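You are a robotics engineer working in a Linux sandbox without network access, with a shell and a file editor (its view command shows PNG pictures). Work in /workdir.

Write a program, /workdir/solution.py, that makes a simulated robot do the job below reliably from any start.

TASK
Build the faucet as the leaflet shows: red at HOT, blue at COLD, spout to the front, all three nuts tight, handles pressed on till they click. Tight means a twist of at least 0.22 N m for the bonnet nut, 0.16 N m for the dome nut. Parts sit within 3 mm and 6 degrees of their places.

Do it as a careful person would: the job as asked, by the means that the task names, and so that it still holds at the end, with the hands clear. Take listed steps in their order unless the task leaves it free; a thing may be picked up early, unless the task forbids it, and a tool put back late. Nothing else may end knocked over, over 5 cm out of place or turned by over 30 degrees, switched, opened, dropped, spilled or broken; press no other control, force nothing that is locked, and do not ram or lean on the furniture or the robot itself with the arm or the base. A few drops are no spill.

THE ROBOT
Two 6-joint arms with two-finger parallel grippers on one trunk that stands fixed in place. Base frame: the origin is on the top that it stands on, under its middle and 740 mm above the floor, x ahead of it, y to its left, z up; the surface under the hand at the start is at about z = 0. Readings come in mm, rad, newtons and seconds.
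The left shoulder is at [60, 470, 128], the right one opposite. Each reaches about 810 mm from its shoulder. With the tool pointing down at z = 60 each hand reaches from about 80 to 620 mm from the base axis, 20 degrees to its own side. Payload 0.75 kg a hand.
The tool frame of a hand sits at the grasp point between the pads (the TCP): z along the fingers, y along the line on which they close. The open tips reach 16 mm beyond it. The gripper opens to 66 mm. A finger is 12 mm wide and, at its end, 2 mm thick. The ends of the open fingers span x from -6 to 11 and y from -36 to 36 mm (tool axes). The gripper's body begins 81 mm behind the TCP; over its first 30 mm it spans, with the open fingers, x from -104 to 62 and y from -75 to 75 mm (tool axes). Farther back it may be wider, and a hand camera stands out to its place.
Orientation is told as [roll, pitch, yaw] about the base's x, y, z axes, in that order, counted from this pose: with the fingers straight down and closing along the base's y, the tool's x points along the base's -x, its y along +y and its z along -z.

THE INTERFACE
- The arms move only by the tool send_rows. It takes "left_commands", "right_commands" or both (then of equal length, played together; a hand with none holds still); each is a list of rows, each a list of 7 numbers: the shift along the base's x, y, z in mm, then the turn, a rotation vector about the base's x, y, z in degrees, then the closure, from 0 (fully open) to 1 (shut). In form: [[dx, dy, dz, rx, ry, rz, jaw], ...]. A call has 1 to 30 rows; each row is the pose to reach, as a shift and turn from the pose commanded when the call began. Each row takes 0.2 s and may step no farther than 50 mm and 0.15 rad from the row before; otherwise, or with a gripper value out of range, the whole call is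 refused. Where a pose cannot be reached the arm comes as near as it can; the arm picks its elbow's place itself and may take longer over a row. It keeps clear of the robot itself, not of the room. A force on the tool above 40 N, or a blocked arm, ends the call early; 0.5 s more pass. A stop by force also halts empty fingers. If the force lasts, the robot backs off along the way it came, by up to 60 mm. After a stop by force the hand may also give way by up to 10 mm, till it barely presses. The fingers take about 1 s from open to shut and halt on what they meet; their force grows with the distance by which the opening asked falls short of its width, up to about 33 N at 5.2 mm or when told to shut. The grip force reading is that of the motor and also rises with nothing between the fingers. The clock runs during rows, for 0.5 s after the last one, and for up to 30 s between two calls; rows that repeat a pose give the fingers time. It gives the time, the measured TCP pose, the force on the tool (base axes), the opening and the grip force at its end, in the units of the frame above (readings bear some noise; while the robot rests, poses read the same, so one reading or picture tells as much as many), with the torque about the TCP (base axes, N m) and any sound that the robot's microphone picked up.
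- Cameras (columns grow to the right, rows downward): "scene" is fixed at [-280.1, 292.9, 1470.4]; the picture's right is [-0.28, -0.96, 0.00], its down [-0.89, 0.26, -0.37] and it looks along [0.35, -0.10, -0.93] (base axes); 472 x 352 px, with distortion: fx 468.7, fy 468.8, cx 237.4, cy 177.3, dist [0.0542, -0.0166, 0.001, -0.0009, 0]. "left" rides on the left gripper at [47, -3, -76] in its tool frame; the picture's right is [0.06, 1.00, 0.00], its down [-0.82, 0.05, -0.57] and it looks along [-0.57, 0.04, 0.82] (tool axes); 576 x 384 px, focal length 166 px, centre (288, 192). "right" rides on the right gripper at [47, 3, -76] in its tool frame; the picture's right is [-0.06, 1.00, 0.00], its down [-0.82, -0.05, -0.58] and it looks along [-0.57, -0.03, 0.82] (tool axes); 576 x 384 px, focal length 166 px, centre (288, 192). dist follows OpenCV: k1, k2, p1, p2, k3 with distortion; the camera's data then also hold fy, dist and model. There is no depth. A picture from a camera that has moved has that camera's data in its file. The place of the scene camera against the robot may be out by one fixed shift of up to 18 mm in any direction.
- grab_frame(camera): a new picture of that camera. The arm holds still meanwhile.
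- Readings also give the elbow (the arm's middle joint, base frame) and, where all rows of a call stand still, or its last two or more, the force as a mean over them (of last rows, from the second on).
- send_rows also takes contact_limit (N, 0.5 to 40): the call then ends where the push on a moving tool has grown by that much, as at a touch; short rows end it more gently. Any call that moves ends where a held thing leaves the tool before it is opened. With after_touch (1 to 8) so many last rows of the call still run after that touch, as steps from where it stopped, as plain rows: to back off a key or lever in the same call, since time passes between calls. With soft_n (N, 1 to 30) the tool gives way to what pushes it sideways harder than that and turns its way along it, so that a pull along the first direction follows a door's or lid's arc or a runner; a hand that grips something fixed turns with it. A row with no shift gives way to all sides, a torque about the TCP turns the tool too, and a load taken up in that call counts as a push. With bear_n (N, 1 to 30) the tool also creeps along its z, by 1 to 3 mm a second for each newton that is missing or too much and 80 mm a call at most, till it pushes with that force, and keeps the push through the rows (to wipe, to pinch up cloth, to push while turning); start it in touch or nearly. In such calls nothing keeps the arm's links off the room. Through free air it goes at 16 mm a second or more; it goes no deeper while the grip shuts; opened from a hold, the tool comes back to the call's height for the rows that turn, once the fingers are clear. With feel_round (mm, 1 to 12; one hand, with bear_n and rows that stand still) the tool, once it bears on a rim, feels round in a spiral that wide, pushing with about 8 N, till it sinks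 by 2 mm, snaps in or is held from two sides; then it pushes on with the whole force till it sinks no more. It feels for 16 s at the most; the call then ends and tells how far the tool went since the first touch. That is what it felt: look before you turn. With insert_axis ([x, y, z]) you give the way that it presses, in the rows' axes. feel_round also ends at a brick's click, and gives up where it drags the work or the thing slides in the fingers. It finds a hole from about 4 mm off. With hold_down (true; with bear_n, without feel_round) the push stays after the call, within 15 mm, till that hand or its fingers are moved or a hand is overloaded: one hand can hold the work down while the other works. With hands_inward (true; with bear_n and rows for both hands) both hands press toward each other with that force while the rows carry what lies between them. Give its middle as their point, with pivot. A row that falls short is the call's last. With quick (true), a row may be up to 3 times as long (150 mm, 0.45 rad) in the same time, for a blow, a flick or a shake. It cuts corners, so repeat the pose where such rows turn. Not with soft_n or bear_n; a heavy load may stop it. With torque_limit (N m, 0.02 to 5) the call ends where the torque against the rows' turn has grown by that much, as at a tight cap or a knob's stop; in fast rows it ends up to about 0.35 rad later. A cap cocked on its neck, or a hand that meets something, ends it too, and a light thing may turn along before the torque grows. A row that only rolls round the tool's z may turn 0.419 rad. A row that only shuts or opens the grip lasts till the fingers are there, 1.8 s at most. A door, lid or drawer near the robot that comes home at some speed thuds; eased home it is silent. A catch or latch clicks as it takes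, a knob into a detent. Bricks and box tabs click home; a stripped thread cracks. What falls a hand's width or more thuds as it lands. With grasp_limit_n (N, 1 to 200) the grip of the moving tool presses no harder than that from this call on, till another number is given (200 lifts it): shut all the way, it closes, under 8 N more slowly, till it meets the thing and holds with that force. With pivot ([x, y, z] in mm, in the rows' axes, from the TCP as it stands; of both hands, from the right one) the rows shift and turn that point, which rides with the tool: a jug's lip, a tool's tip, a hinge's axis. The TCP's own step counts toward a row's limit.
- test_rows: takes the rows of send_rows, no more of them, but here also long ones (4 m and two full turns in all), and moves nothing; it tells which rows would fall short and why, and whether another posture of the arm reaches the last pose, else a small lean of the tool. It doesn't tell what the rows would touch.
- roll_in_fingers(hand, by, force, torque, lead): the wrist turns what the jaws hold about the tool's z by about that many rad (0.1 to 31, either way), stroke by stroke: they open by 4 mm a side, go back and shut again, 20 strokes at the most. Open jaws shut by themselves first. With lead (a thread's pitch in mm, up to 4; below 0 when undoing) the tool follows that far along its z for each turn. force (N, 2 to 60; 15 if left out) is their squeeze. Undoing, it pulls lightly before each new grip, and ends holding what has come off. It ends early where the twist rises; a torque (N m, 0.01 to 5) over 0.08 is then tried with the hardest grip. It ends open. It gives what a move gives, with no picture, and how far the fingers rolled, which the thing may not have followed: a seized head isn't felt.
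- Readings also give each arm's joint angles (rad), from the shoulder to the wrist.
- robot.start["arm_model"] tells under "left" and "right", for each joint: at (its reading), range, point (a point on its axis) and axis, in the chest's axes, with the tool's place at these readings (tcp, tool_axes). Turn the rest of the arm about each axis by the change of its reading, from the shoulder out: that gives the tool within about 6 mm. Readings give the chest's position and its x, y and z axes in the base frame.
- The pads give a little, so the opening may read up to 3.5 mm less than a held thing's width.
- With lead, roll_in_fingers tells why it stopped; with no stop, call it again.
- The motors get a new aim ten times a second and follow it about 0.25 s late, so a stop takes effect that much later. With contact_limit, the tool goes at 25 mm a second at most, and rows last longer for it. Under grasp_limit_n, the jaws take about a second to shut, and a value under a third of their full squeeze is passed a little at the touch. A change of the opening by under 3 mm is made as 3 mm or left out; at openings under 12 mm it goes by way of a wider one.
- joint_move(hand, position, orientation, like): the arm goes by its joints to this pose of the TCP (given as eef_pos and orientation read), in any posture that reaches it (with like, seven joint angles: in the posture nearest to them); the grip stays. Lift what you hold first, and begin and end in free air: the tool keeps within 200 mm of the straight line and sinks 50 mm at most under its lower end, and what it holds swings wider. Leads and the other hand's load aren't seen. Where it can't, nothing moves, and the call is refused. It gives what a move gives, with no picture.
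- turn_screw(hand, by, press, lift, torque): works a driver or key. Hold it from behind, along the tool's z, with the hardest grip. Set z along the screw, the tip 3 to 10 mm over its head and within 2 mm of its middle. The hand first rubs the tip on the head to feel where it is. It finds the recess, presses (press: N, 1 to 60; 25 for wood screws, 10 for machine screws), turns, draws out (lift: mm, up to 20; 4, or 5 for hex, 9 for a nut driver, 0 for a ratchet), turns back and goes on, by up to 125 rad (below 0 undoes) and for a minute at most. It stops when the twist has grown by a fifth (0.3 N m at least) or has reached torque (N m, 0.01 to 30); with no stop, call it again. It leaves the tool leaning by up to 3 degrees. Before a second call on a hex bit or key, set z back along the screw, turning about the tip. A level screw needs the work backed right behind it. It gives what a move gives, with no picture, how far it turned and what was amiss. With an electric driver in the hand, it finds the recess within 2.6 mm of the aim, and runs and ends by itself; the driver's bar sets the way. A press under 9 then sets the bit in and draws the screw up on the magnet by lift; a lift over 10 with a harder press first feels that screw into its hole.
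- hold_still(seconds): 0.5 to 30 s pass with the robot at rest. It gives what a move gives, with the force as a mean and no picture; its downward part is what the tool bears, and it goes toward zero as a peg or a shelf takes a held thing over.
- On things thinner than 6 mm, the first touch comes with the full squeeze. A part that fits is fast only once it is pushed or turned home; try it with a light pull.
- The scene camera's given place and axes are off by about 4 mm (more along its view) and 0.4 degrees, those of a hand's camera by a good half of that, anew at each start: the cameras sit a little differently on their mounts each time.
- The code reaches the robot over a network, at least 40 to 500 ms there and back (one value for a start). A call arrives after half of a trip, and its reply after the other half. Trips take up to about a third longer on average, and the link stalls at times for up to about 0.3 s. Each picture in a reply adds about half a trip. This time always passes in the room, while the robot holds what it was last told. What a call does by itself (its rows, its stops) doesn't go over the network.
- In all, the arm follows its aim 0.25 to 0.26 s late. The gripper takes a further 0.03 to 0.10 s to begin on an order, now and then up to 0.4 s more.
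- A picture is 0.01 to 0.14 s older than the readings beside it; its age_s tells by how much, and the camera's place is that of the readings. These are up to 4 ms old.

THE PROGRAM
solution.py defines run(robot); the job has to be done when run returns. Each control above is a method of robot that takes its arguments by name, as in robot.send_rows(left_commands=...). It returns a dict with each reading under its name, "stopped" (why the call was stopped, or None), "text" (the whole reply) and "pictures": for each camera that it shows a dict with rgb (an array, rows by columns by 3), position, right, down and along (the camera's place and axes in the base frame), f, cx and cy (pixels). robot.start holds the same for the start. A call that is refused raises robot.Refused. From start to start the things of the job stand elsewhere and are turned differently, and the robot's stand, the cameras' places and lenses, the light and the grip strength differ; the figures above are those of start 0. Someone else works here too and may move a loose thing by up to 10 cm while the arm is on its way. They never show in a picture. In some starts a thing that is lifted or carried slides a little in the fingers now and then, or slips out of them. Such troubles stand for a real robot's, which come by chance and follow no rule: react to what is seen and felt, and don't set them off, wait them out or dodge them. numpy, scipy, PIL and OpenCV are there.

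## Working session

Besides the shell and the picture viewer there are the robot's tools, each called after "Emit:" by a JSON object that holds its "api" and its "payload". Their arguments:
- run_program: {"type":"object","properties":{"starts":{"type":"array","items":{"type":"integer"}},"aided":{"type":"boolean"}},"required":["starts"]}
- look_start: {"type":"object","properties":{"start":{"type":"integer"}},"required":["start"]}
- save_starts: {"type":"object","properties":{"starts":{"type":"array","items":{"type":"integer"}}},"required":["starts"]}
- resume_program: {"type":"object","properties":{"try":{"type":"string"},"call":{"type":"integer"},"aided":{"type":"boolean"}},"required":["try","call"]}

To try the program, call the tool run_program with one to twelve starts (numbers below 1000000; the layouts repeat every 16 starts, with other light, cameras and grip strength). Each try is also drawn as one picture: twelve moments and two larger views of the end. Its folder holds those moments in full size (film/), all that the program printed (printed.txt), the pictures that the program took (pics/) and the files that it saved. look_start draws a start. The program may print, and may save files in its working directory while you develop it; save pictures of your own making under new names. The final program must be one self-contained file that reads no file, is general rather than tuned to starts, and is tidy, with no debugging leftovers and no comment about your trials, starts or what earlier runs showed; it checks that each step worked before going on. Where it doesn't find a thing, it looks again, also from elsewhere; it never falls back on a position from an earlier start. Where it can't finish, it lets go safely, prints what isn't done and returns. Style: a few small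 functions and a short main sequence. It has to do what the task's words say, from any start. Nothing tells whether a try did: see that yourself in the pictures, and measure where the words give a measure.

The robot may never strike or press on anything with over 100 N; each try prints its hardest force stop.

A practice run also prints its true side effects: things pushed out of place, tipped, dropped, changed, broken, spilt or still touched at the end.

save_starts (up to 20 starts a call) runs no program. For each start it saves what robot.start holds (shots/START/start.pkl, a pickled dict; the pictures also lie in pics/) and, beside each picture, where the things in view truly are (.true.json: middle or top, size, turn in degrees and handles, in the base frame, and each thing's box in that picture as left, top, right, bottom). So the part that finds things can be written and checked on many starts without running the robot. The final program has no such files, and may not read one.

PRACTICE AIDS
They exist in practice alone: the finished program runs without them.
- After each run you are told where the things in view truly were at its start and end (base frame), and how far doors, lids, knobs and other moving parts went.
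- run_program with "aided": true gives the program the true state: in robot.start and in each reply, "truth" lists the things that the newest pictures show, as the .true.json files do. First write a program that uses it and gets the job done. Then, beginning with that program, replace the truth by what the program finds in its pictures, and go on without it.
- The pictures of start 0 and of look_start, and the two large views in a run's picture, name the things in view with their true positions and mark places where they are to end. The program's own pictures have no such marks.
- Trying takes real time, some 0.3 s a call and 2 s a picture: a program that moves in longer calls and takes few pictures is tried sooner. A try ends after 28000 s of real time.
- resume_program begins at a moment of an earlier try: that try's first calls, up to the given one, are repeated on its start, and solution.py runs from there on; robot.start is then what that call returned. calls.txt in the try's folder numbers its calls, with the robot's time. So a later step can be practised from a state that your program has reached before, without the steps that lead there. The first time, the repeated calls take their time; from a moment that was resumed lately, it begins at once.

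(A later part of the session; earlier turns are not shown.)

```bash
cd /workdir && cp -r src bak/src7 && ls && wc -l src/* && cat build.sh final.sh
```

```text
ba.py
ba9.pkl
bak
build.sh
cal
det.py
dev.py
e1.py
exp.py
f.sh
final.sh
fit9.pkl
fitk.py
fr.py
jt.py
kin.py
lib.py
log.pkl
m1.py
mkworld.py
mock.py
off.py
pics
plantest.py
pr.sh
py
rec.py
runs
sfm.py
sfm5.pkl
sfm5.txt
sfm9.pkl
shots
show.py
solution.py
src
start0
stats.py
sub.py
tools.py
toss.py
trace.txt
v
  131 src/a_geometry.py
  181 src/b_arm.py
   95 src/c0_view.py
  138 src/c1_shapes.py
   62 src/c2_models.py
  116 src/c4_fit.py
  155 src/c5_find.py
  104 src/c6_calib.py
  154 src/c7_world.py
   32 src/d_tour.py
  328 src/e_plan.py
  162 src/f_watch.py
  306 src/g_hands.py
  133 src/h_job.py
 2097 total
#!/bin/bash
# ./build.sh [extra files]: lib.py = sources, solution.py = sources + extras
cd /workdir; cat src/*.py > lib.py; cat lib.py "$@" > solution.py
#!/bin/bash
# builds the tidy solution.py (no dev lines)
cd /workdir; cat src/*.py | sed '/#dev$/d' | python3 -c "import sys; print(sys.stdin.read().rstrip())" > solution.py
```

```bash
cd /workdir && cat src/a_geometry.py src/b_arm.py
```

```text
"""Builds the kitchen faucet of the leaflet with two arms and their hand cameras.

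Lengths are in mm, angles in rad, poses are 4 x 4 matrices in the robot's base frame.
"""
import copy
import itertools
from collections import Counter
from dataclasses import dataclass
from functools import cached_property, lru_cache, partial

import cv2
import numpy as np
from scipy.optimize import least_squares
from scipy.spatial import KDTree
from scipy.spatial.transform import Rotation

UP = np.array([0.0, 0.0, 1.0])
DOWN = np.diag([-1.0, 1.0, -1.0])


class Trouble(Exception):
    """A step did not work as planned."""


class Lost(Exception):
    """The job cannot go on."""


def must(stop):
    if stop:
        raise Trouble(stop)


# ---------------------------------------------------------------- geometry

def frame(at=(0, 0, 0), axes=None):
    pose = np.eye(4)
    pose[:3, 3] = at
    if axes is not None:
        pose[:3, :3] = axes
    return pose


def turn(vector):
    return cv2.Rodrigues(np.array(vector, float))[0]


def turn_vector(axes):
    return Rotation.from_matrix(axes).as_rotvec()


def turn_y(angle):
    c, s = np.cos(angle), np.sin(angle)
    return np.array([[c, 0, s], [0, 1, 0], [-s, 0, c]])


def turn_z(angle):
    c, s = np.cos(angle), np.sin(angle)
    return np.array([[c, -s, 0], [s, c, 0], [0, 0, 1]])


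def mean_frame(poses):
    poses = np.array(poses)
    return frame(poses[:, :3, 3].mean(0), Rotation.from_matrix(poses[:, :3, :3]).mean().as_matrix())


def apply(pose, points):
    return np.asarray(points, float) @ pose[:3, :3].T + pose[:3, 3]


def shifted(pose, by):
    return frame(by) @ pose


def unit(v):
    return v / np.maximum(np.linalg.norm(v, axis=-1, keepdims=True), 1e-9)


def wrap(angle, period=2 * np.pi):
    return (angle + period / 2) % period - period / 2


def heading(v):
    return np.arctan2(v[1], v[0])


def plane_grid(origin, across, up, width, height):
    columns, rows = np.meshgrid(np.arange(width), np.arange(height))
    return np.array(origin) + columns[..., None] * np.array(across) + rows[..., None] * np.array(up)


def hand_pose(at, roll, pitch, yaw):
    """Tool pose from angles in degrees, counted from fingers straight down."""
    return frame(at, Rotation.from_euler("xyz", [roll, pitch, yaw], degrees=True).as_matrix() @ DOWN)


# -------------------------------------------------------------- kinematics

SHOULDERS = {"left": np.array([60.0, 470.0, 128.0]), "right": np.array([60.0, -470.0, 128.0])}
UPPER_ARM = np.array([59.55, 0.0, 300.0])
FOREARM, HAND_LENGTH = 300.0, 199.75
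JOINT_LOW = np.array([-2.9, -1.7, 0.3, -2.9, 0.2, -2.95])
JOINT_HIGH = np.array([2.9, 1.17, 3.02, 2.9, 2.12, 2.95])
STRETCHED = 0.5


def forward(side, q):
    axes = turn_z(q[0]) @ turn_y(q[1])
    elbow = SHOULDERS[side] + axes @ UPPER_ARM
    axes = axes @ turn_y(q[2])
    wrist = elbow + FOREARM * axes[:, 2]
    axes = axes @ turn_z(q[3]) @ turn_y(q[4]) @ turn_z(q[5])
    return frame(wrist + HAND_LENGTH * axes[:, 2], axes)


def inverse(side, pose):
    """Joint angles for a tool pose, elbow up; a pose out of reach gives the stretched arm."""
    wrist = pose[:3, 3] - HAND_LENGTH * pose[:3, 2] - SHOULDERS[side]
    upper, bend = np.linalg.norm(UPPER_ARM), np.arctan2(UPPER_ARM[0], UPPER_ARM[2])
    span = min(np.linalg.norm(wrist), upper + FOREARM - 1e-6)
    inner = np.arccos((upper ** 2 + span ** 2 - FOREARM ** 2) / (2 * upper * span))
    knee = np.arccos((upper ** 2 + FOREARM ** 2 - span ** 2) / (2 * upper * FOREARM))
    q = [heading(wrist), np.arctan2(np.hypot(*wrist[:2]), wrist[2]) - inner - bend, np.pi - knee + bend]
    rest = (turn_z(q[0]) @ turn_y(q[1] + q[2])).T @ pose[:3, :3]
    return np.array(q + [heading(rest[:, 2]), np.arccos(np.clip(rest[2, 2], -1, 1)), np.arctan2(rest[2, 1], -rest[2, 0])])


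def within_limits(q):
    return bool(np.all(q > JOINT_LOW) and np.all(q < JOINT_HIGH))


# --------------------------------------------------------------------- arm

OPEN = 66.0
FRICTION = np.array([2.5, 11.0, 5.0, 2.5, 2.8, 3.0]) * 1e-3
DEADBAND = np.array([1.2, 2.5, 2.0, 3.0, 3.0, 5.0]) * 1e-3


def droop(q):
    """How far the joints hang from their orders under the arm's weight."""
    return np.array([0.0, 2 + 20 * np.sin(q[1]), 1.5, 0.0, 9.5, 0.0]) * 1e-3


class Arm:
    """One arm, moved in true poses: it allows for its joints' zero errors, sag and friction."""

    def __init__(self, robot, side):
        self.robot, self.side, self.reply = robot, side, robot.start
        self.errors = np.zeros(12)
        self.mount = np.linalg.inv(self.read_pose()) @ camera_frame(robot.start["pictures"][side])
        self.sag, self.friction = np.array([0, 0.005, 0, 0, 0, 0]), FRICTION.copy()
        self.closure, self.table_tint, self.setbacks = 0.0, None, []
        self.resume_from_here()
        self.order = inverse(side, frame(self.reading("eef_pos"), DOWN))

    def reading(self, name):
        return self.reply[f"{self.side}_{name}"]

    def read_pose(self):
        return hand_pose(self.reading("eef_pos"), *np.degrees(self.reading("orientation")))

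    def true_mount(self):
        return frame(self.errors[6:9]) @ self.mount @ frame(axes=turn(self.errors[9:]))

    @property
    def gap(self):
        return self.reading("finger_gap")

    @property
    def shut(self):
        return self.closure == 1

    @property
    def joints(self):
        return self.measured + self.errors[:6]

    @property
    def pose(self):
        return forward(self.side, self.joints)

    @property
    def planned(self):
        return self.aim + self.errors[:6]

    @property
    def goal(self):
        return forward(self.side, self.planned)

    @property
    def lag(self):
        """How far the tool stands above where it was sent."""
        return self.pose[2, 3] - self.goal[2, 3]

    @property
    def twist(self):
        return abs(self.reading("ft_torque")[2])

    @property
    def push(self):
        return self.reading("contact_force")[2]

    def look(self):
        view = View(self, self.robot.grab_frame(camera=self.side)["pictures"][self.side])
        self.measured = view.joints
        self.robot.seen(view)  #dev
        return view

    def resume_from_here(self):
        self.measured = self.aim = inverse(self.side, self.read_pose())
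        self.order, self.way = self.measured - droop(self.measured), np.zeros(6)

    def send(self, orders, **options):
        """Plays joint orders as rows. Returns why the robot stopped, or None."""
        start = forward(self.side, self.order)
        poses = [forward(self.side, order) for order in orders]
        rows = [[*(pose[:3, 3] - start[:3, 3]), *np.degrees(turn_vector(pose[:3, :3] @ start[:3, :3].T)), self.closure]
                for pose in poses]
        self.reply = self.robot.send_rows(**{f"{self.side}_commands": rows}, **options)
        self.order, self.measured = orders[-1], inverse(self.side, self.read_pose())
        stop = self.reply["stopped"] or next((key for key in self.reply if "out of reach" in key), None)
        if stop:
            self.resume_from_here()
        return stop

    def follow(self, path, rest=1, firm=True, **options):
        """Runs through true joint vectors. A firm arm leads each moving joint by its friction."""
        orders, reached = [self.order], self.measured
        for q in path:
            self.aim = q - self.errors[:6]
            moving = (np.abs(self.aim - reached) > DEADBAND) | (not firm)
            self.way = np.where(moving, np.sign(self.aim - reached) * firm, self.way)
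            reached = np.where(moving, self.aim, reached)
            order = np.where(moving, self.aim - droop(q) - self.sag + self.way * self.friction, orders[-1])
            count = int(rows_between(forward(self.side, orders[-1]), forward(self.side, order)) / 1.35) + 1
            orders += list(np.linspace(orders[-1], order, count + 1)[1:])
        orders = orders[1:] + orders[-1:] * rest
        while orders:
            start, count = forward(self.side, self.order), 1
            while count < min(30, len(orders)) and angle_between(forward(self.side, orders[count]), start) < 2.9:
                count += 1
            stop = self.send(orders[:count], **options)
            if stop:
                return stop
            orders = orders[count:]
        return None

    def swing(self, q):
        """Goes to a posture through free air by turning all joints evenly, starting afresh after a stop."""
        for _ in range(4):
            stop = self.follow(joint_path(self.side, self.planned, q), rest=2) or self.check_step()
            if not stop:
                break
        return stop

    def check_step(self):
        """In free air, takes up the orders anew if the tool rests far from where it was sent. Tells if so."""
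        if np.linalg.norm((self.pose - self.goal)[:3, 3]) < 16:
            return None
        self.resume_from_here()
        return "the arm is out of step with its orders"

    def slide(self, pose, step=25.0, **options):
        """Goes to a pose along a straight line."""
        return self.follow(straight_path(self.side, self.goal, pose, step), **options)

    def roll(self, angle, step=0.13, **options):
        """Turns the last joint alone."""
        start = self.planned
        rolls = np.linspace(start[5], angle, int(abs(angle - start[5]) / step) + 2)[1:]
        return self.follow([np.r_[start[:5], roll] for roll in rolls], **options)

    def learn(self):
        """Takes the joints' present lag, in free air, as a lesson on their sag and friction."""
        surprise = (self.measured - self.order - droop(self.measured) - self.sag + self.way * self.friction) * np.abs(self.way)
        self.sag = self.sag + 0.4 * surprise
        self.friction = np.clip(self.friction - 0.12 * surprise * self.way, 0.5 * FRICTION, 2 * FRICTION)

    def settle(self, tolerance=0.9, rounds=5):
        """Nudges the joints until the tool rests where it was sent."""
        for _ in range(rounds):
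            self.learn()
            miss = self.goal[:3, 3] - self.pose[:3, 3]
            if np.linalg.norm(miss * [1, 1, 0.4]) < tolerance:
                break
            self.follow([self.planned])

    def set_gap(self, gap):
        self.closure = float(np.clip(1 - gap / OPEN, 0, 1))
        return self.send([self.order] * 2)


def angle_between(a, b):
    return np.linalg.norm(turn_vector(a[:3, :3] @ b[:3, :3].T))


def rows_between(a, b):
    return max(np.linalg.norm(a[:3, 3] - b[:3, 3]) / 35, angle_between(a, b) / 0.105)


def joint_path(side, start, end):
    """Postures from start to end, close enough together to be rows."""
    poses = [forward(side, q) for q in np.linspace(start, end, 9)]
    return list(np.linspace(start, end, int(8 * max(map(rows_between, poses, poses[1:]))) + 2)[1:])


def straight_path(side, start, end, step):
    shift, spin = end[:3, 3] - start[:3, 3], turn_vector(end[:3, :3] @ start[:3, :3].T)
    count = int(max(np.linalg.norm(shift) / step, np.linalg.norm(spin) / 0.1)) + 1
    return [inverse(side, frame(start[:3, 3] + t * shift, turn(t * spin) @ start[:3, :3]))
            for t in np.arange(1, count + 1) / count]
```

```bash
cd /workdir && cat src/c0_view.py src/c1_shapes.py src/c2_models.py src/c4_fit.py
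```

```text
# ---------------------------------------------------------------- pictures

RED, BLUE, BRASS, GREY, WOOD, TABLE, OTHER = range(7)
CHROME = GREY + 6
# Corners of one finger: tool x, distance outward from its pad, tool z.
FINGER = np.array([(-1.6, -0.2, 15), (8.8, -0.2, 15.8), (8.8, 2, 15.8), (-22, 4.5, -45), (26, 7, -38), (25, 26, -38),
                   (29, 26, -48), (-20, 6, -68), (22, 45, -68), (-20, 90, -68)])
# The outline that an open finger shows to its hand's camera, in the tool frame.
FINGER_OUTLINE = np.array([(19.72, 55.4, -38), (8.55, 33.33, 15.38), (-1.13, 32.95, 14.5), (-19.04, 37.52, -40)])


class View:
    """A hand camera's picture, with the camera's place corrected by its arm's calibration."""

    def __init__(self, arm, picture):
        self.arm, self.rgb, self.gap = arm, picture["rgb"], arm.gap
        self.focal = picture["f"]
        self.centre = np.array([picture["cx"], picture["cy"]]) - 0.5
        self.reported, self.read_pose = camera_frame(picture), arm.read_pose()
        self.locate()

    def locate(self):
        self.joints = inverse(self.arm.side, self.reported @ np.linalg.inv(self.arm.mount))
        self.tool = forward(self.arm.side, self.joints + self.arm.errors[:6])
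        self.camera = self.tool @ self.arm.true_mount()
        self.eye = self.camera[:3, 3]

    @cached_property
    def free(self):
        return self.clear_of_fingers(1)

    def logs(self):
        return np.log(cv2.GaussianBlur(self.rgb.astype(np.float32), (0, 0), 0.6) + 20)

    def tints(self):
        logs = self.logs()
        return logs[..., ::2] - logs[..., 1:2]

    @cached_property
    def paints(self):
        """How much each pixel looks like each paint, judged against the table's colour."""
        a, b = np.moveaxis(cv2.GaussianBlur(self.tints(), (0, 0), 0.5) - self.arm.table_tint, 2, 0)
        red, blue, brass = ramp(np.minimum(a, a + b), 0.1, 0.22), ramp(b, 0.29, 0.39), ramp(-a - b, 0.14, 0.22)
        plain = (1 - red) * (1 - blue) * (1 - brass)
        grey = plain * ramp(b - a, 0.16, 0.26)
        wood = (plain - grey) * ramp(-a - b, 0.025, 0.055)
        return packed([red, blue, brass, grey, wood, plain - grey - wood])

    @cached_property
    def slopes(self):
        logs = self.logs()
        return packed([cv2.Scharr(logs, -1, *order, scale=1 / 32) for order in ((1, 0), (0, 1))])

    def project(self, points):
        local = (np.asarray(points) - self.eye) @ self.camera[:3, :3]
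        return self.centre + self.focal * local[..., :2] / np.maximum(local[..., 2:], 1e-3)

    def local_rays(self, pixels):
        flat = (np.asarray(pixels, float) - self.centre) / self.focal
        return unit(np.concatenate([flat, np.ones_like(flat[..., :1])], axis=-1))

    def sample(self, image, points):
        return read_pixels(image, self.project(points))

    def clear_of_fingers(self, margin):
        mask = np.ones(self.rgb.shape[:2], np.uint8)
        for sign in (-1, 1):
            corners = self.project(apply(self.tool, (FINGER + [0, self.gap / 2, 0]) * [1, sign, 1]))
            cv2.fillConvexPoly(mask, cv2.convexHull(np.round(corners).astype(np.int32)), 0)
        mask[-25:] = 0
        return cv2.erode(mask, np.ones((2 * margin + 1,) * 2), borderValue=0)


def ramp(x, low, high):
    return np.clip((x - low) / (high - low), 0, 1)


def camera_frame(picture):
    axes = np.array([picture["right"], picture["down"], picture["along"]]).T
    return frame(picture["position"], Rotation.from_matrix(axes).as_matrix())


def packed(layers):
    """Layers of a picture in fixed point, which read_pixels undoes."""
    return (np.dstack(layers) * 8192).astype(np.int16)


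def read_pixels(image, pixels):
    flat = np.clip(pixels, -9, 9999).astype(np.float32).reshape(-1, 2)
    padded = np.resize(flat, (len(flat) // 512 + 1, 512, 2))
    values = cv2.remap(image, padded, None, cv2.INTER_LINEAR).reshape(-1, *image.shape[2:])
    values = values[:len(flat)].reshape(*pixels.shape[:-1], *image.shape[2:])
    return values / np.float32(8192) if image.dtype == np.int16 else values


# ------------------------------------------------------------------ shapes

class Lathe:
    """A solid of revolution. The profile lists (radius, height, paint of the next face) anticlockwise."""

    def __init__(self, profile, pose=None):
        self.pose = np.eye(4) if pose is None else pose
        self.back = np.linalg.inv(self.pose)
        self.corners = np.array([p[:2] for p in profile], float)
        self.paints = np.array([p[2] for p in profile])
        self.sides = np.roll(self.corners, -1, axis=0) - self.corners
        self.normals = unit(self.sides[:, ::-1] * [1, -1])
        self.real = self.corners[:, 0] + self.corners[:, 0] + self.sides[:, 0] > 0
        self.low = self.corners[:, 1].min() - 8
        self.field = self.distance_field()

    def distance_field(self):
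        width, height = (4 * (self.corners.max(0) - [0, self.low] + 8)).astype(int)
        solid = np.zeros((height, width), np.uint8)
        cv2.fillPoly(solid, [np.round(4 * (self.corners - [0, self.low])).astype(np.int32)], 1)
        inside, outside = (cv2.distanceTransform(m, cv2.DIST_L2, cv2.DIST_MASK_PRECISE) for m in (solid, 1 - solid))
        return (outside - np.maximum(inside - 1, 0)) / 4

    def distance(self, points):
        p = apply(self.back, points)
        r, z = 4 * np.hypot(p[..., 0], p[..., 1]), 4 * (p[..., 2] - self.low)
        row, column = np.clip(z, 0, len(self.field) - 1), np.minimum(r, self.field.shape[1] - 1)
        return self.field[(row + 0.5).astype(int), (column + 0.5).astype(int)] + np.hypot(r - column, z - row) / 4

    def edges(self, eye, step):
        """Points and directions of the rims and outlines that show from the eye."""
        eye = apply(self.back, eye)
        points, directions = [], []
        for k, (r, z) in enumerate(self.corners):
            before, after = self.normals[k - 1], self.normals[k]
            if r > 0:
                out = circle(max(int(6.3 * r / step), 8))
                sight = np.column_stack([out @ eye - r, np.full(len(out), eye[2] - z)])
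                sharp = before @ after < 0.75 or self.paints[k - 1] != self.paints[k]
                keep = ((sight @ before > 0) != (sight @ after > 0)) | (sharp & (sight @ after > 0))
                points.append(r * out[keep] + z * UP)
                directions.append(np.cross(UP, out[keep]))
            cosine = (after[0] * r - after[1] * (eye[2] - z)) / max(after[0] * np.hypot(*eye[:2]), 1e-6)
            if self.real[k] and after[0] > 0.05 and abs(cosine) < 1:
                along = self.corners[k] + np.outer(midpoints(np.linalg.norm(self.sides[k]), step), self.sides[k])
                for sign in (-1, 1):
                    out = turn_z(heading(eye) + sign * np.arccos(cosine))[:, 0]
                    points.append(along @ [out, UP])
                    directions.append(np.tile(unit(self.sides[k] @ [out, UP]), (len(along), 1)))
        return apply(self.pose, np.concatenate(points)), np.concatenate(directions) @ self.pose[:3, :3].T

    def skin(self, step):
        """Points spread over the surface, with their normals and paints."""
        rows = []
        for corner, side, normal, paint in zip(*(a[self.real] for a in (self.corners, self.sides, self.normals, self.paints))):
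            for r, z in corner + np.outer(midpoints(np.linalg.norm(side), step), side):
                out = circle(max(int(6.3 * r / step), 3))
                rows.append(np.column_stack([r * out + z * UP, normal[0] * out + normal[1] * UP, np.full(len(out), paint)]))
        rows = np.concatenate(rows)
        return apply(self.pose, rows[:, :3]), rows[:, 3:6] @ self.pose[:3, :3].T, rows[:, 6].astype(int)


class Slab:
    """An upright block, with its ends rounded by the given radius."""

    def __init__(self, centre, size, paint=OTHER, radius=0.0):
        self.centre, self.half, self.paint, self.radius = np.array(centre, float), np.array(size) / 2, paint, radius

    def distance(self, points):
        d = np.abs(points - self.centre) - self.half + [self.radius, self.radius, 0]
        flat = np.linalg.norm(np.maximum(d[..., :2], 0), axis=-1) + np.minimum(d[..., :2].max(-1), 0) - self.radius
        return np.hypot(np.maximum(flat, 0), np.maximum(d[..., 2], 0)) + np.minimum(np.maximum(flat, d[..., 2]), 0)

    def outline(self, step):
        points, normals = [], []
        for k in range(4):
            axes = turn_z(k * np.pi / 2)
            a, b = np.abs(self.half @ axes)[:2] - self.radius
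            for t in midpoints(2 * b, step) if b else []:
                points.append(axes @ [a + self.radius, b * (2 * t - 1), 0])
                normals.append(axes[:, 0])
            for t in midpoints(1.57 * self.radius, step) if self.radius else []:
                normals.append(axes @ turn_z(t * np.pi / 2)[:, 0])
                points.append(axes @ [a, b, 0] + self.radius * normals[-1])
        return np.array(points) + self.centre, np.array(normals)

    def edges(self, eye, step):
        points, normals = self.outline(3 * step)
        lift = self.half[2] * UP
        return np.concatenate([points + lift, points - lift]), np.tile(np.cross(UP, normals), (2, 1))

    def skin(self, step):
        x, y = np.meshgrid(*((2 * midpoints(2 * h, 3 * step) - 1) * h for h in self.half[:2]))
        top = self.centre + np.column_stack([x.ravel(), y.ravel(), np.full(x.size, self.half[2])])
        top = top[self.distance(top) < 0.1]
        return top, np.tile(UP, (len(top), 1)), np.full(len(top), self.paint)


class Shape:
    """Solids joined into one rigid thing."""

    def __init__(self, *solids):
        self.solids = solids
        points, normals, paints = (np.concatenate(a) for a in zip(*(solid.skin(2.5) for solid in solids)))
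        outer = self.distance(points + 0.6 * normals) > 0.2
        self.points, self.normals, self.paints = points[outer], normals[outer], paints[outer]
        self.middle = (points.min(0) + points.max(0)) / 2
        self.size = np.linalg.norm(points - self.middle, axis=1).max()

    def distance(self, points):
        return np.min([solid.distance(points) for solid in self.solids], axis=0)

    def edges(self, eye, step):
        return (np.concatenate(a) for a in zip(*(solid.edges(eye, step) for solid in self.solids)))


def circle(count):
    angles = (np.arange(count) + 0.5) * 2 * np.pi / count
    return np.column_stack([np.cos(angles), np.sin(angles), np.zeros(count)])


def midpoints(length, step):
    count = max(round(length / step), 1)
    return (np.arange(count) + 0.5) / count


def rod(start, end, radius, paint):
    start, end = np.array(start, float), np.array(end, float)
    length = np.linalg.norm(end - start)
    profile = [(0, 0, paint), (radius, 0, paint), (radius, length, paint), (0, length, paint)]
    return Lathe(profile, frame(start, swivel(UP, end - start)))


def swivel(a, b):
    """The shortest turn from one direction to another."""
    return Rotation.align_vectors([b], [a])[0].as_matrix()


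# ------------------------------------------------- the things of the job

SEAT_SPACING = 101.6
PIPE = unit(np.array([123.0, 0.0, 55.0]))


def cartridge_shape(paint):
    return Shape(Lathe([(0, 0, paint), (7.5, 0, paint), (8.5, 1, paint), (8.5, 17, BRASS), (11, 17, BRASS), (11, 19, BRASS),
                        (8, 19, paint), (8, 32, paint), (7, 33, paint), (3.8, 33, BRASS), (3.8, 48, BRASS), (3, 49, BRASS),
                        (0, 49, BRASS)]))


def handle_shape(paint):
    hub = Lathe([(4, 0, paint), (10, 0, paint), (11, 8, paint), (11, 25, paint), (10.3, 26, paint), (9.3, 26, GREY), (0, 26, OTHER),
                 (0, 14, OTHER), (4, 14, OTHER)])
    spoke = [(0, 9, paint), (3.6, 9, paint), (3.6, 21, paint), (5, 24, paint), (5, 26.5, paint), (3.5, 29, paint), (0, 30, paint)]
    return Shape(hub, *(Lathe(spoke, frame(20 * UP, turn_z(k * np.pi / 2) @ turn_y(np.pi / 2))) for k in range(4)))


def base_shape():
    seat = [(0, 55, BRASS), (12, 55, BRASS), (12, 64, BRASS), (13.3, 65, BRASS), (13.3, 73.5, BRASS), (12, 75, BRASS),
            (9.5, 75, BRASS), (9.3, 60, BRASS), (0, 60, BRASS)]
    post = [(0, 55, GREY), (21.5, 55, GREY), (21.5, 66, GREY), (12, 66, BRASS), (12, 113, BRASS), (10.5, 115, BRASS),
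            (8, 115, BRASS), (8, 124.5, BRASS), (6.5, 126, BRASS), (0, 126, BRASS)]
    return Shape(Slab((0, 0, 20), (300, 110, 40), WOOD), Slab((0, 0, 50), (262, 58, 20), GREY, 29), Lathe(post),
                 *(Lathe(seat, frame((x, 0, 0))) for x in (-SEAT_SPACING, SEAT_SPACING)),
                 *(rod((x, -42, 39), (x, -42, 40.3), 6.8, paint) for x, paint in ((-124.7, RED), (124.7, BLUE))))


def spout_shape():
    hub = Lathe([(12.3, 0, CHROME), (19.5, 0, CHROME), (19.5, 43, CHROME), (12.3, 43, OTHER)])
    bends = [(15, 0, 21.5), (53, 0, 25.5), (176, 0, 80.5), (186, 0, 79), (190.5, 0, 70), (190.5, 0, 56)]
    return Shape(hub, *(rod(a, b, 8.2, CHROME) for a, b in zip(bends, bends[1:])), rod((190.5, 0, 38), (190.5, 0, 57), 10.8, CHROME))


def fittings_shape():
    """The sockets and pegs on the parts board."""
    socket = [(9, 12, WOOD), (12.5, 12, WOOD), (12.5, 22, WOOD), (9, 22, WOOD)]
    return Shape(*(Lathe(socket, frame((x, -35, 0))) for x in (-9, 67)),
                 rod((100, 38, 12), (100, 38, 40), 11.5, WOOD), rod((-90, 38, 12), (-90, 38, 50), 9, WOOD))


SHAPES = {
    "base": base_shape(),
    "board": Shape(Slab((0, 0, 6), (280, 150, 12), WOOD)),
    "fittings": fittings_shape(),
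    "leaflet": Shape(Slab((148.5, 0, -1), (297, 420, 2), GREY)),
    "hot cartridge": cartridge_shape(RED),
    "cold cartridge": cartridge_shape(BLUE),
    "bonnet nut": Shape(Lathe([(13.5, 0, BRASS), (16.6, 0, BRASS), (16.6, 15, BRASS), (16, 16, BRASS), (8.5, 16, OTHER),
                               (8.5, 13, OTHER), (13.5, 13, OTHER)])),
    "bell cover": Shape(Lathe([(18.3, 0, CHROME), (25.5, 0, CHROME), (25.5, 2.5, CHROME), (23, 8, CHROME), (21, 20, CHROME),
                               (18.5, 28, CHROME), (8.5, 28, OTHER), (8.5, 23, OTHER), (18.3, 23, OTHER)])),
    "bearing ring": Shape(Lathe([(12.4, 0, GREY), (19.5, 0, GREY), (19.5, 4, GREY), (12.4, 4, GREY)])),
    "spout": spout_shape(),
    "dome nut": Shape(Lathe([(8, 0, CHROME), (19, 0, CHROME), (19, 13, CHROME), (18, 16, GREY), (13, 19.7, GREY),
                             (0, 22, OTHER), (0, 13, OTHER), (8, 13, OTHER)])),
    "hot handle": handle_shape(RED),
    "cold handle": handle_shape(BLUE),
}


# ----------------------------------------------------------- model fitting

SIGHT_STEPS = np.geomspace(1.2, 130, 24)


@dataclass(eq=False)
class Thing:
    name: str
    pose: np.ndarray
    shape: Shape = None
    score: tuple = (0.0, 0.0)

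    def __post_init__(self):
        self.shape = self.shape or SHAPES[self.name]

    @property
    def at(self):
        return self.pose[:3, 3]

    @property
    def axis(self):
        return self.pose[:3, 2]

    @property
    def middle(self):
        return apply(self.pose, self.shape.middle)

    def moved(self, pose):
        return Thing(self.name, pose, self.shape)

    def distance(self, points):
        return self.shape.distance((points - self.at) @ self.pose[:3, :3])


def in_sight(view, points, things):
    """Which points the view shows, unhidden by the fingers or the things."""
    seen = view.sample(view.free, points) > 0
    for thing in things:
        rays = unit(view.eye - points)
        along = np.maximum(((thing.middle - points) * rays).sum(1), 0)
        near = seen & (np.linalg.norm(points + along[:, None] * rays - thing.middle, axis=1) < thing.shape.size)
        if near.any():
            depth = thing.distance(points[near, None] + rays[near, None] * SIGHT_STEPS[:, None])
            seen[near] = (depth.min(1) > -0.25) & (thing.distance(points[near]) > -0.4)
    return seen


def visible_edges(thing, view, others):
    step = np.clip(np.linalg.norm(thing.middle - view.eye) / 70, 1.2, 4)
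    points, directions = thing.shape.edges(apply(np.linalg.inv(thing.pose), view.eye), step)
    seen = in_sight(view, apply(thing.pose, points), [thing, *others])
    return points[seen], directions[seen]


def edge_pixels(view, pose, points, directions):
    """Where edges lie in the picture, and their normals there."""
    pixels = view.project(apply(pose, points))
    return pixels, unit(view.project(apply(pose, points + 0.1 * directions)) - pixels)[:, ::-1] * [1, -1]


def edge_strength(view, pixels, normals, offsets):
    """How clearly the picture has an edge with these normals, 0 to 1, at offsets along them."""
    slopes = read_pixels(view.slopes, pixels[:, None] + offsets[:, None] * normals[:, None])
    n = normals[:, None, None].astype(np.float32)
    across = ((slopes[..., :3] * n[..., 0] + slopes[..., 3:] * n[..., 1]) ** 2).sum(-1)
    strength = np.sqrt(np.maximum(across - 2 * ((slopes ** 2).sum(-1) - across), 0))
    return strength / (strength + 0.04)


def edge_clearness(view, pose, points, directions):
    """For each point of a model's edges, how clearly the picture has that edge."""
    return edge_strength(view, *edge_pixels(view, pose, points, directions), np.array([-0.7, 0, 0.7])).max(1)


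def nearest_edges(view, pixels, normals, reach):
    """For each model point, the offset to the picture's best edge nearby, and that edge's strength."""
    offsets = np.arange(-2 * reach - 1, 2 * reach + 1.01, 0.5)
    strength = edge_strength(view, pixels, normals, offsets)
    before, here, after = strength[:, :-2], strength[:, 1:-1], strength[:, 2:]
    merit = here * ((here > before) & (here >= after)) * np.exp(-0.25 * (offsets[1:-1] / reach) ** 2)
    best = np.arange(len(pixels)), merit.argmax(1)
    refine = 0.25 * (after - before)[best] / np.maximum((2 * here - before - after)[best], 1e-4)
    return offsets[1:-1][best[1]] + np.clip(refine, -0.3, 0.3), merit[best]


def fit(thing, views, spread, others=(), pivot=None, reaches=(3, 2, 1.2, 0.8)):
    """Moves a thing until its edges lie on those of the pictures.

    The spread tells how far it may shift along, and turn about, each axis of the pivot frame."""
    pivot = frame(thing.middle) if pivot is None else pivot
    basis = np.kron(np.eye(2), pivot[:3, :3]) * spread
    start, centre, x = thing, pivot[:3, 3], np.zeros(6)
    for reach in reaches:
        edges = [visible_edges(thing, view, others) for view in views]
        for _ in range(2):
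            rows, misses, weights = [np.zeros((0, 6))], [[]], [[]]
            for view, (points, directions) in zip(views, edges):
                if len(points) > 5:
                    pixels, normals = edge_pixels(view, thing.pose, points, directions)
                    miss, weight = nearest_edges(view, pixels, normals, reach)
                    world = apply(thing.pose, points)
                    pull = np.column_stack([((view.project(world + 0.1 * e) - pixels) * normals).sum(1) * 10 for e in np.eye(3)])
                    rows.append(np.hstack([pull, np.cross(world - centre, pull)]) @ basis)
                    misses.append(miss)
                    weights.append(weight ** 2)
            rows, misses, weights = map(np.concatenate, (rows, misses, weights))
            step = np.zeros(6)
            for _ in range(5):
                weighted = rows.T * weights / (1 + ((misses - rows @ step) / (0.5 * reach)) ** 2)
                step = np.linalg.solve(weighted @ rows + np.eye(6), weighted @ misses - x)
            x += step
            twist = basis @ x
            thing = start.moved(frame(centre + twist[:3], turn(twist[3:])) @ frame(-centre) @ start.pose)
    return thing
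```

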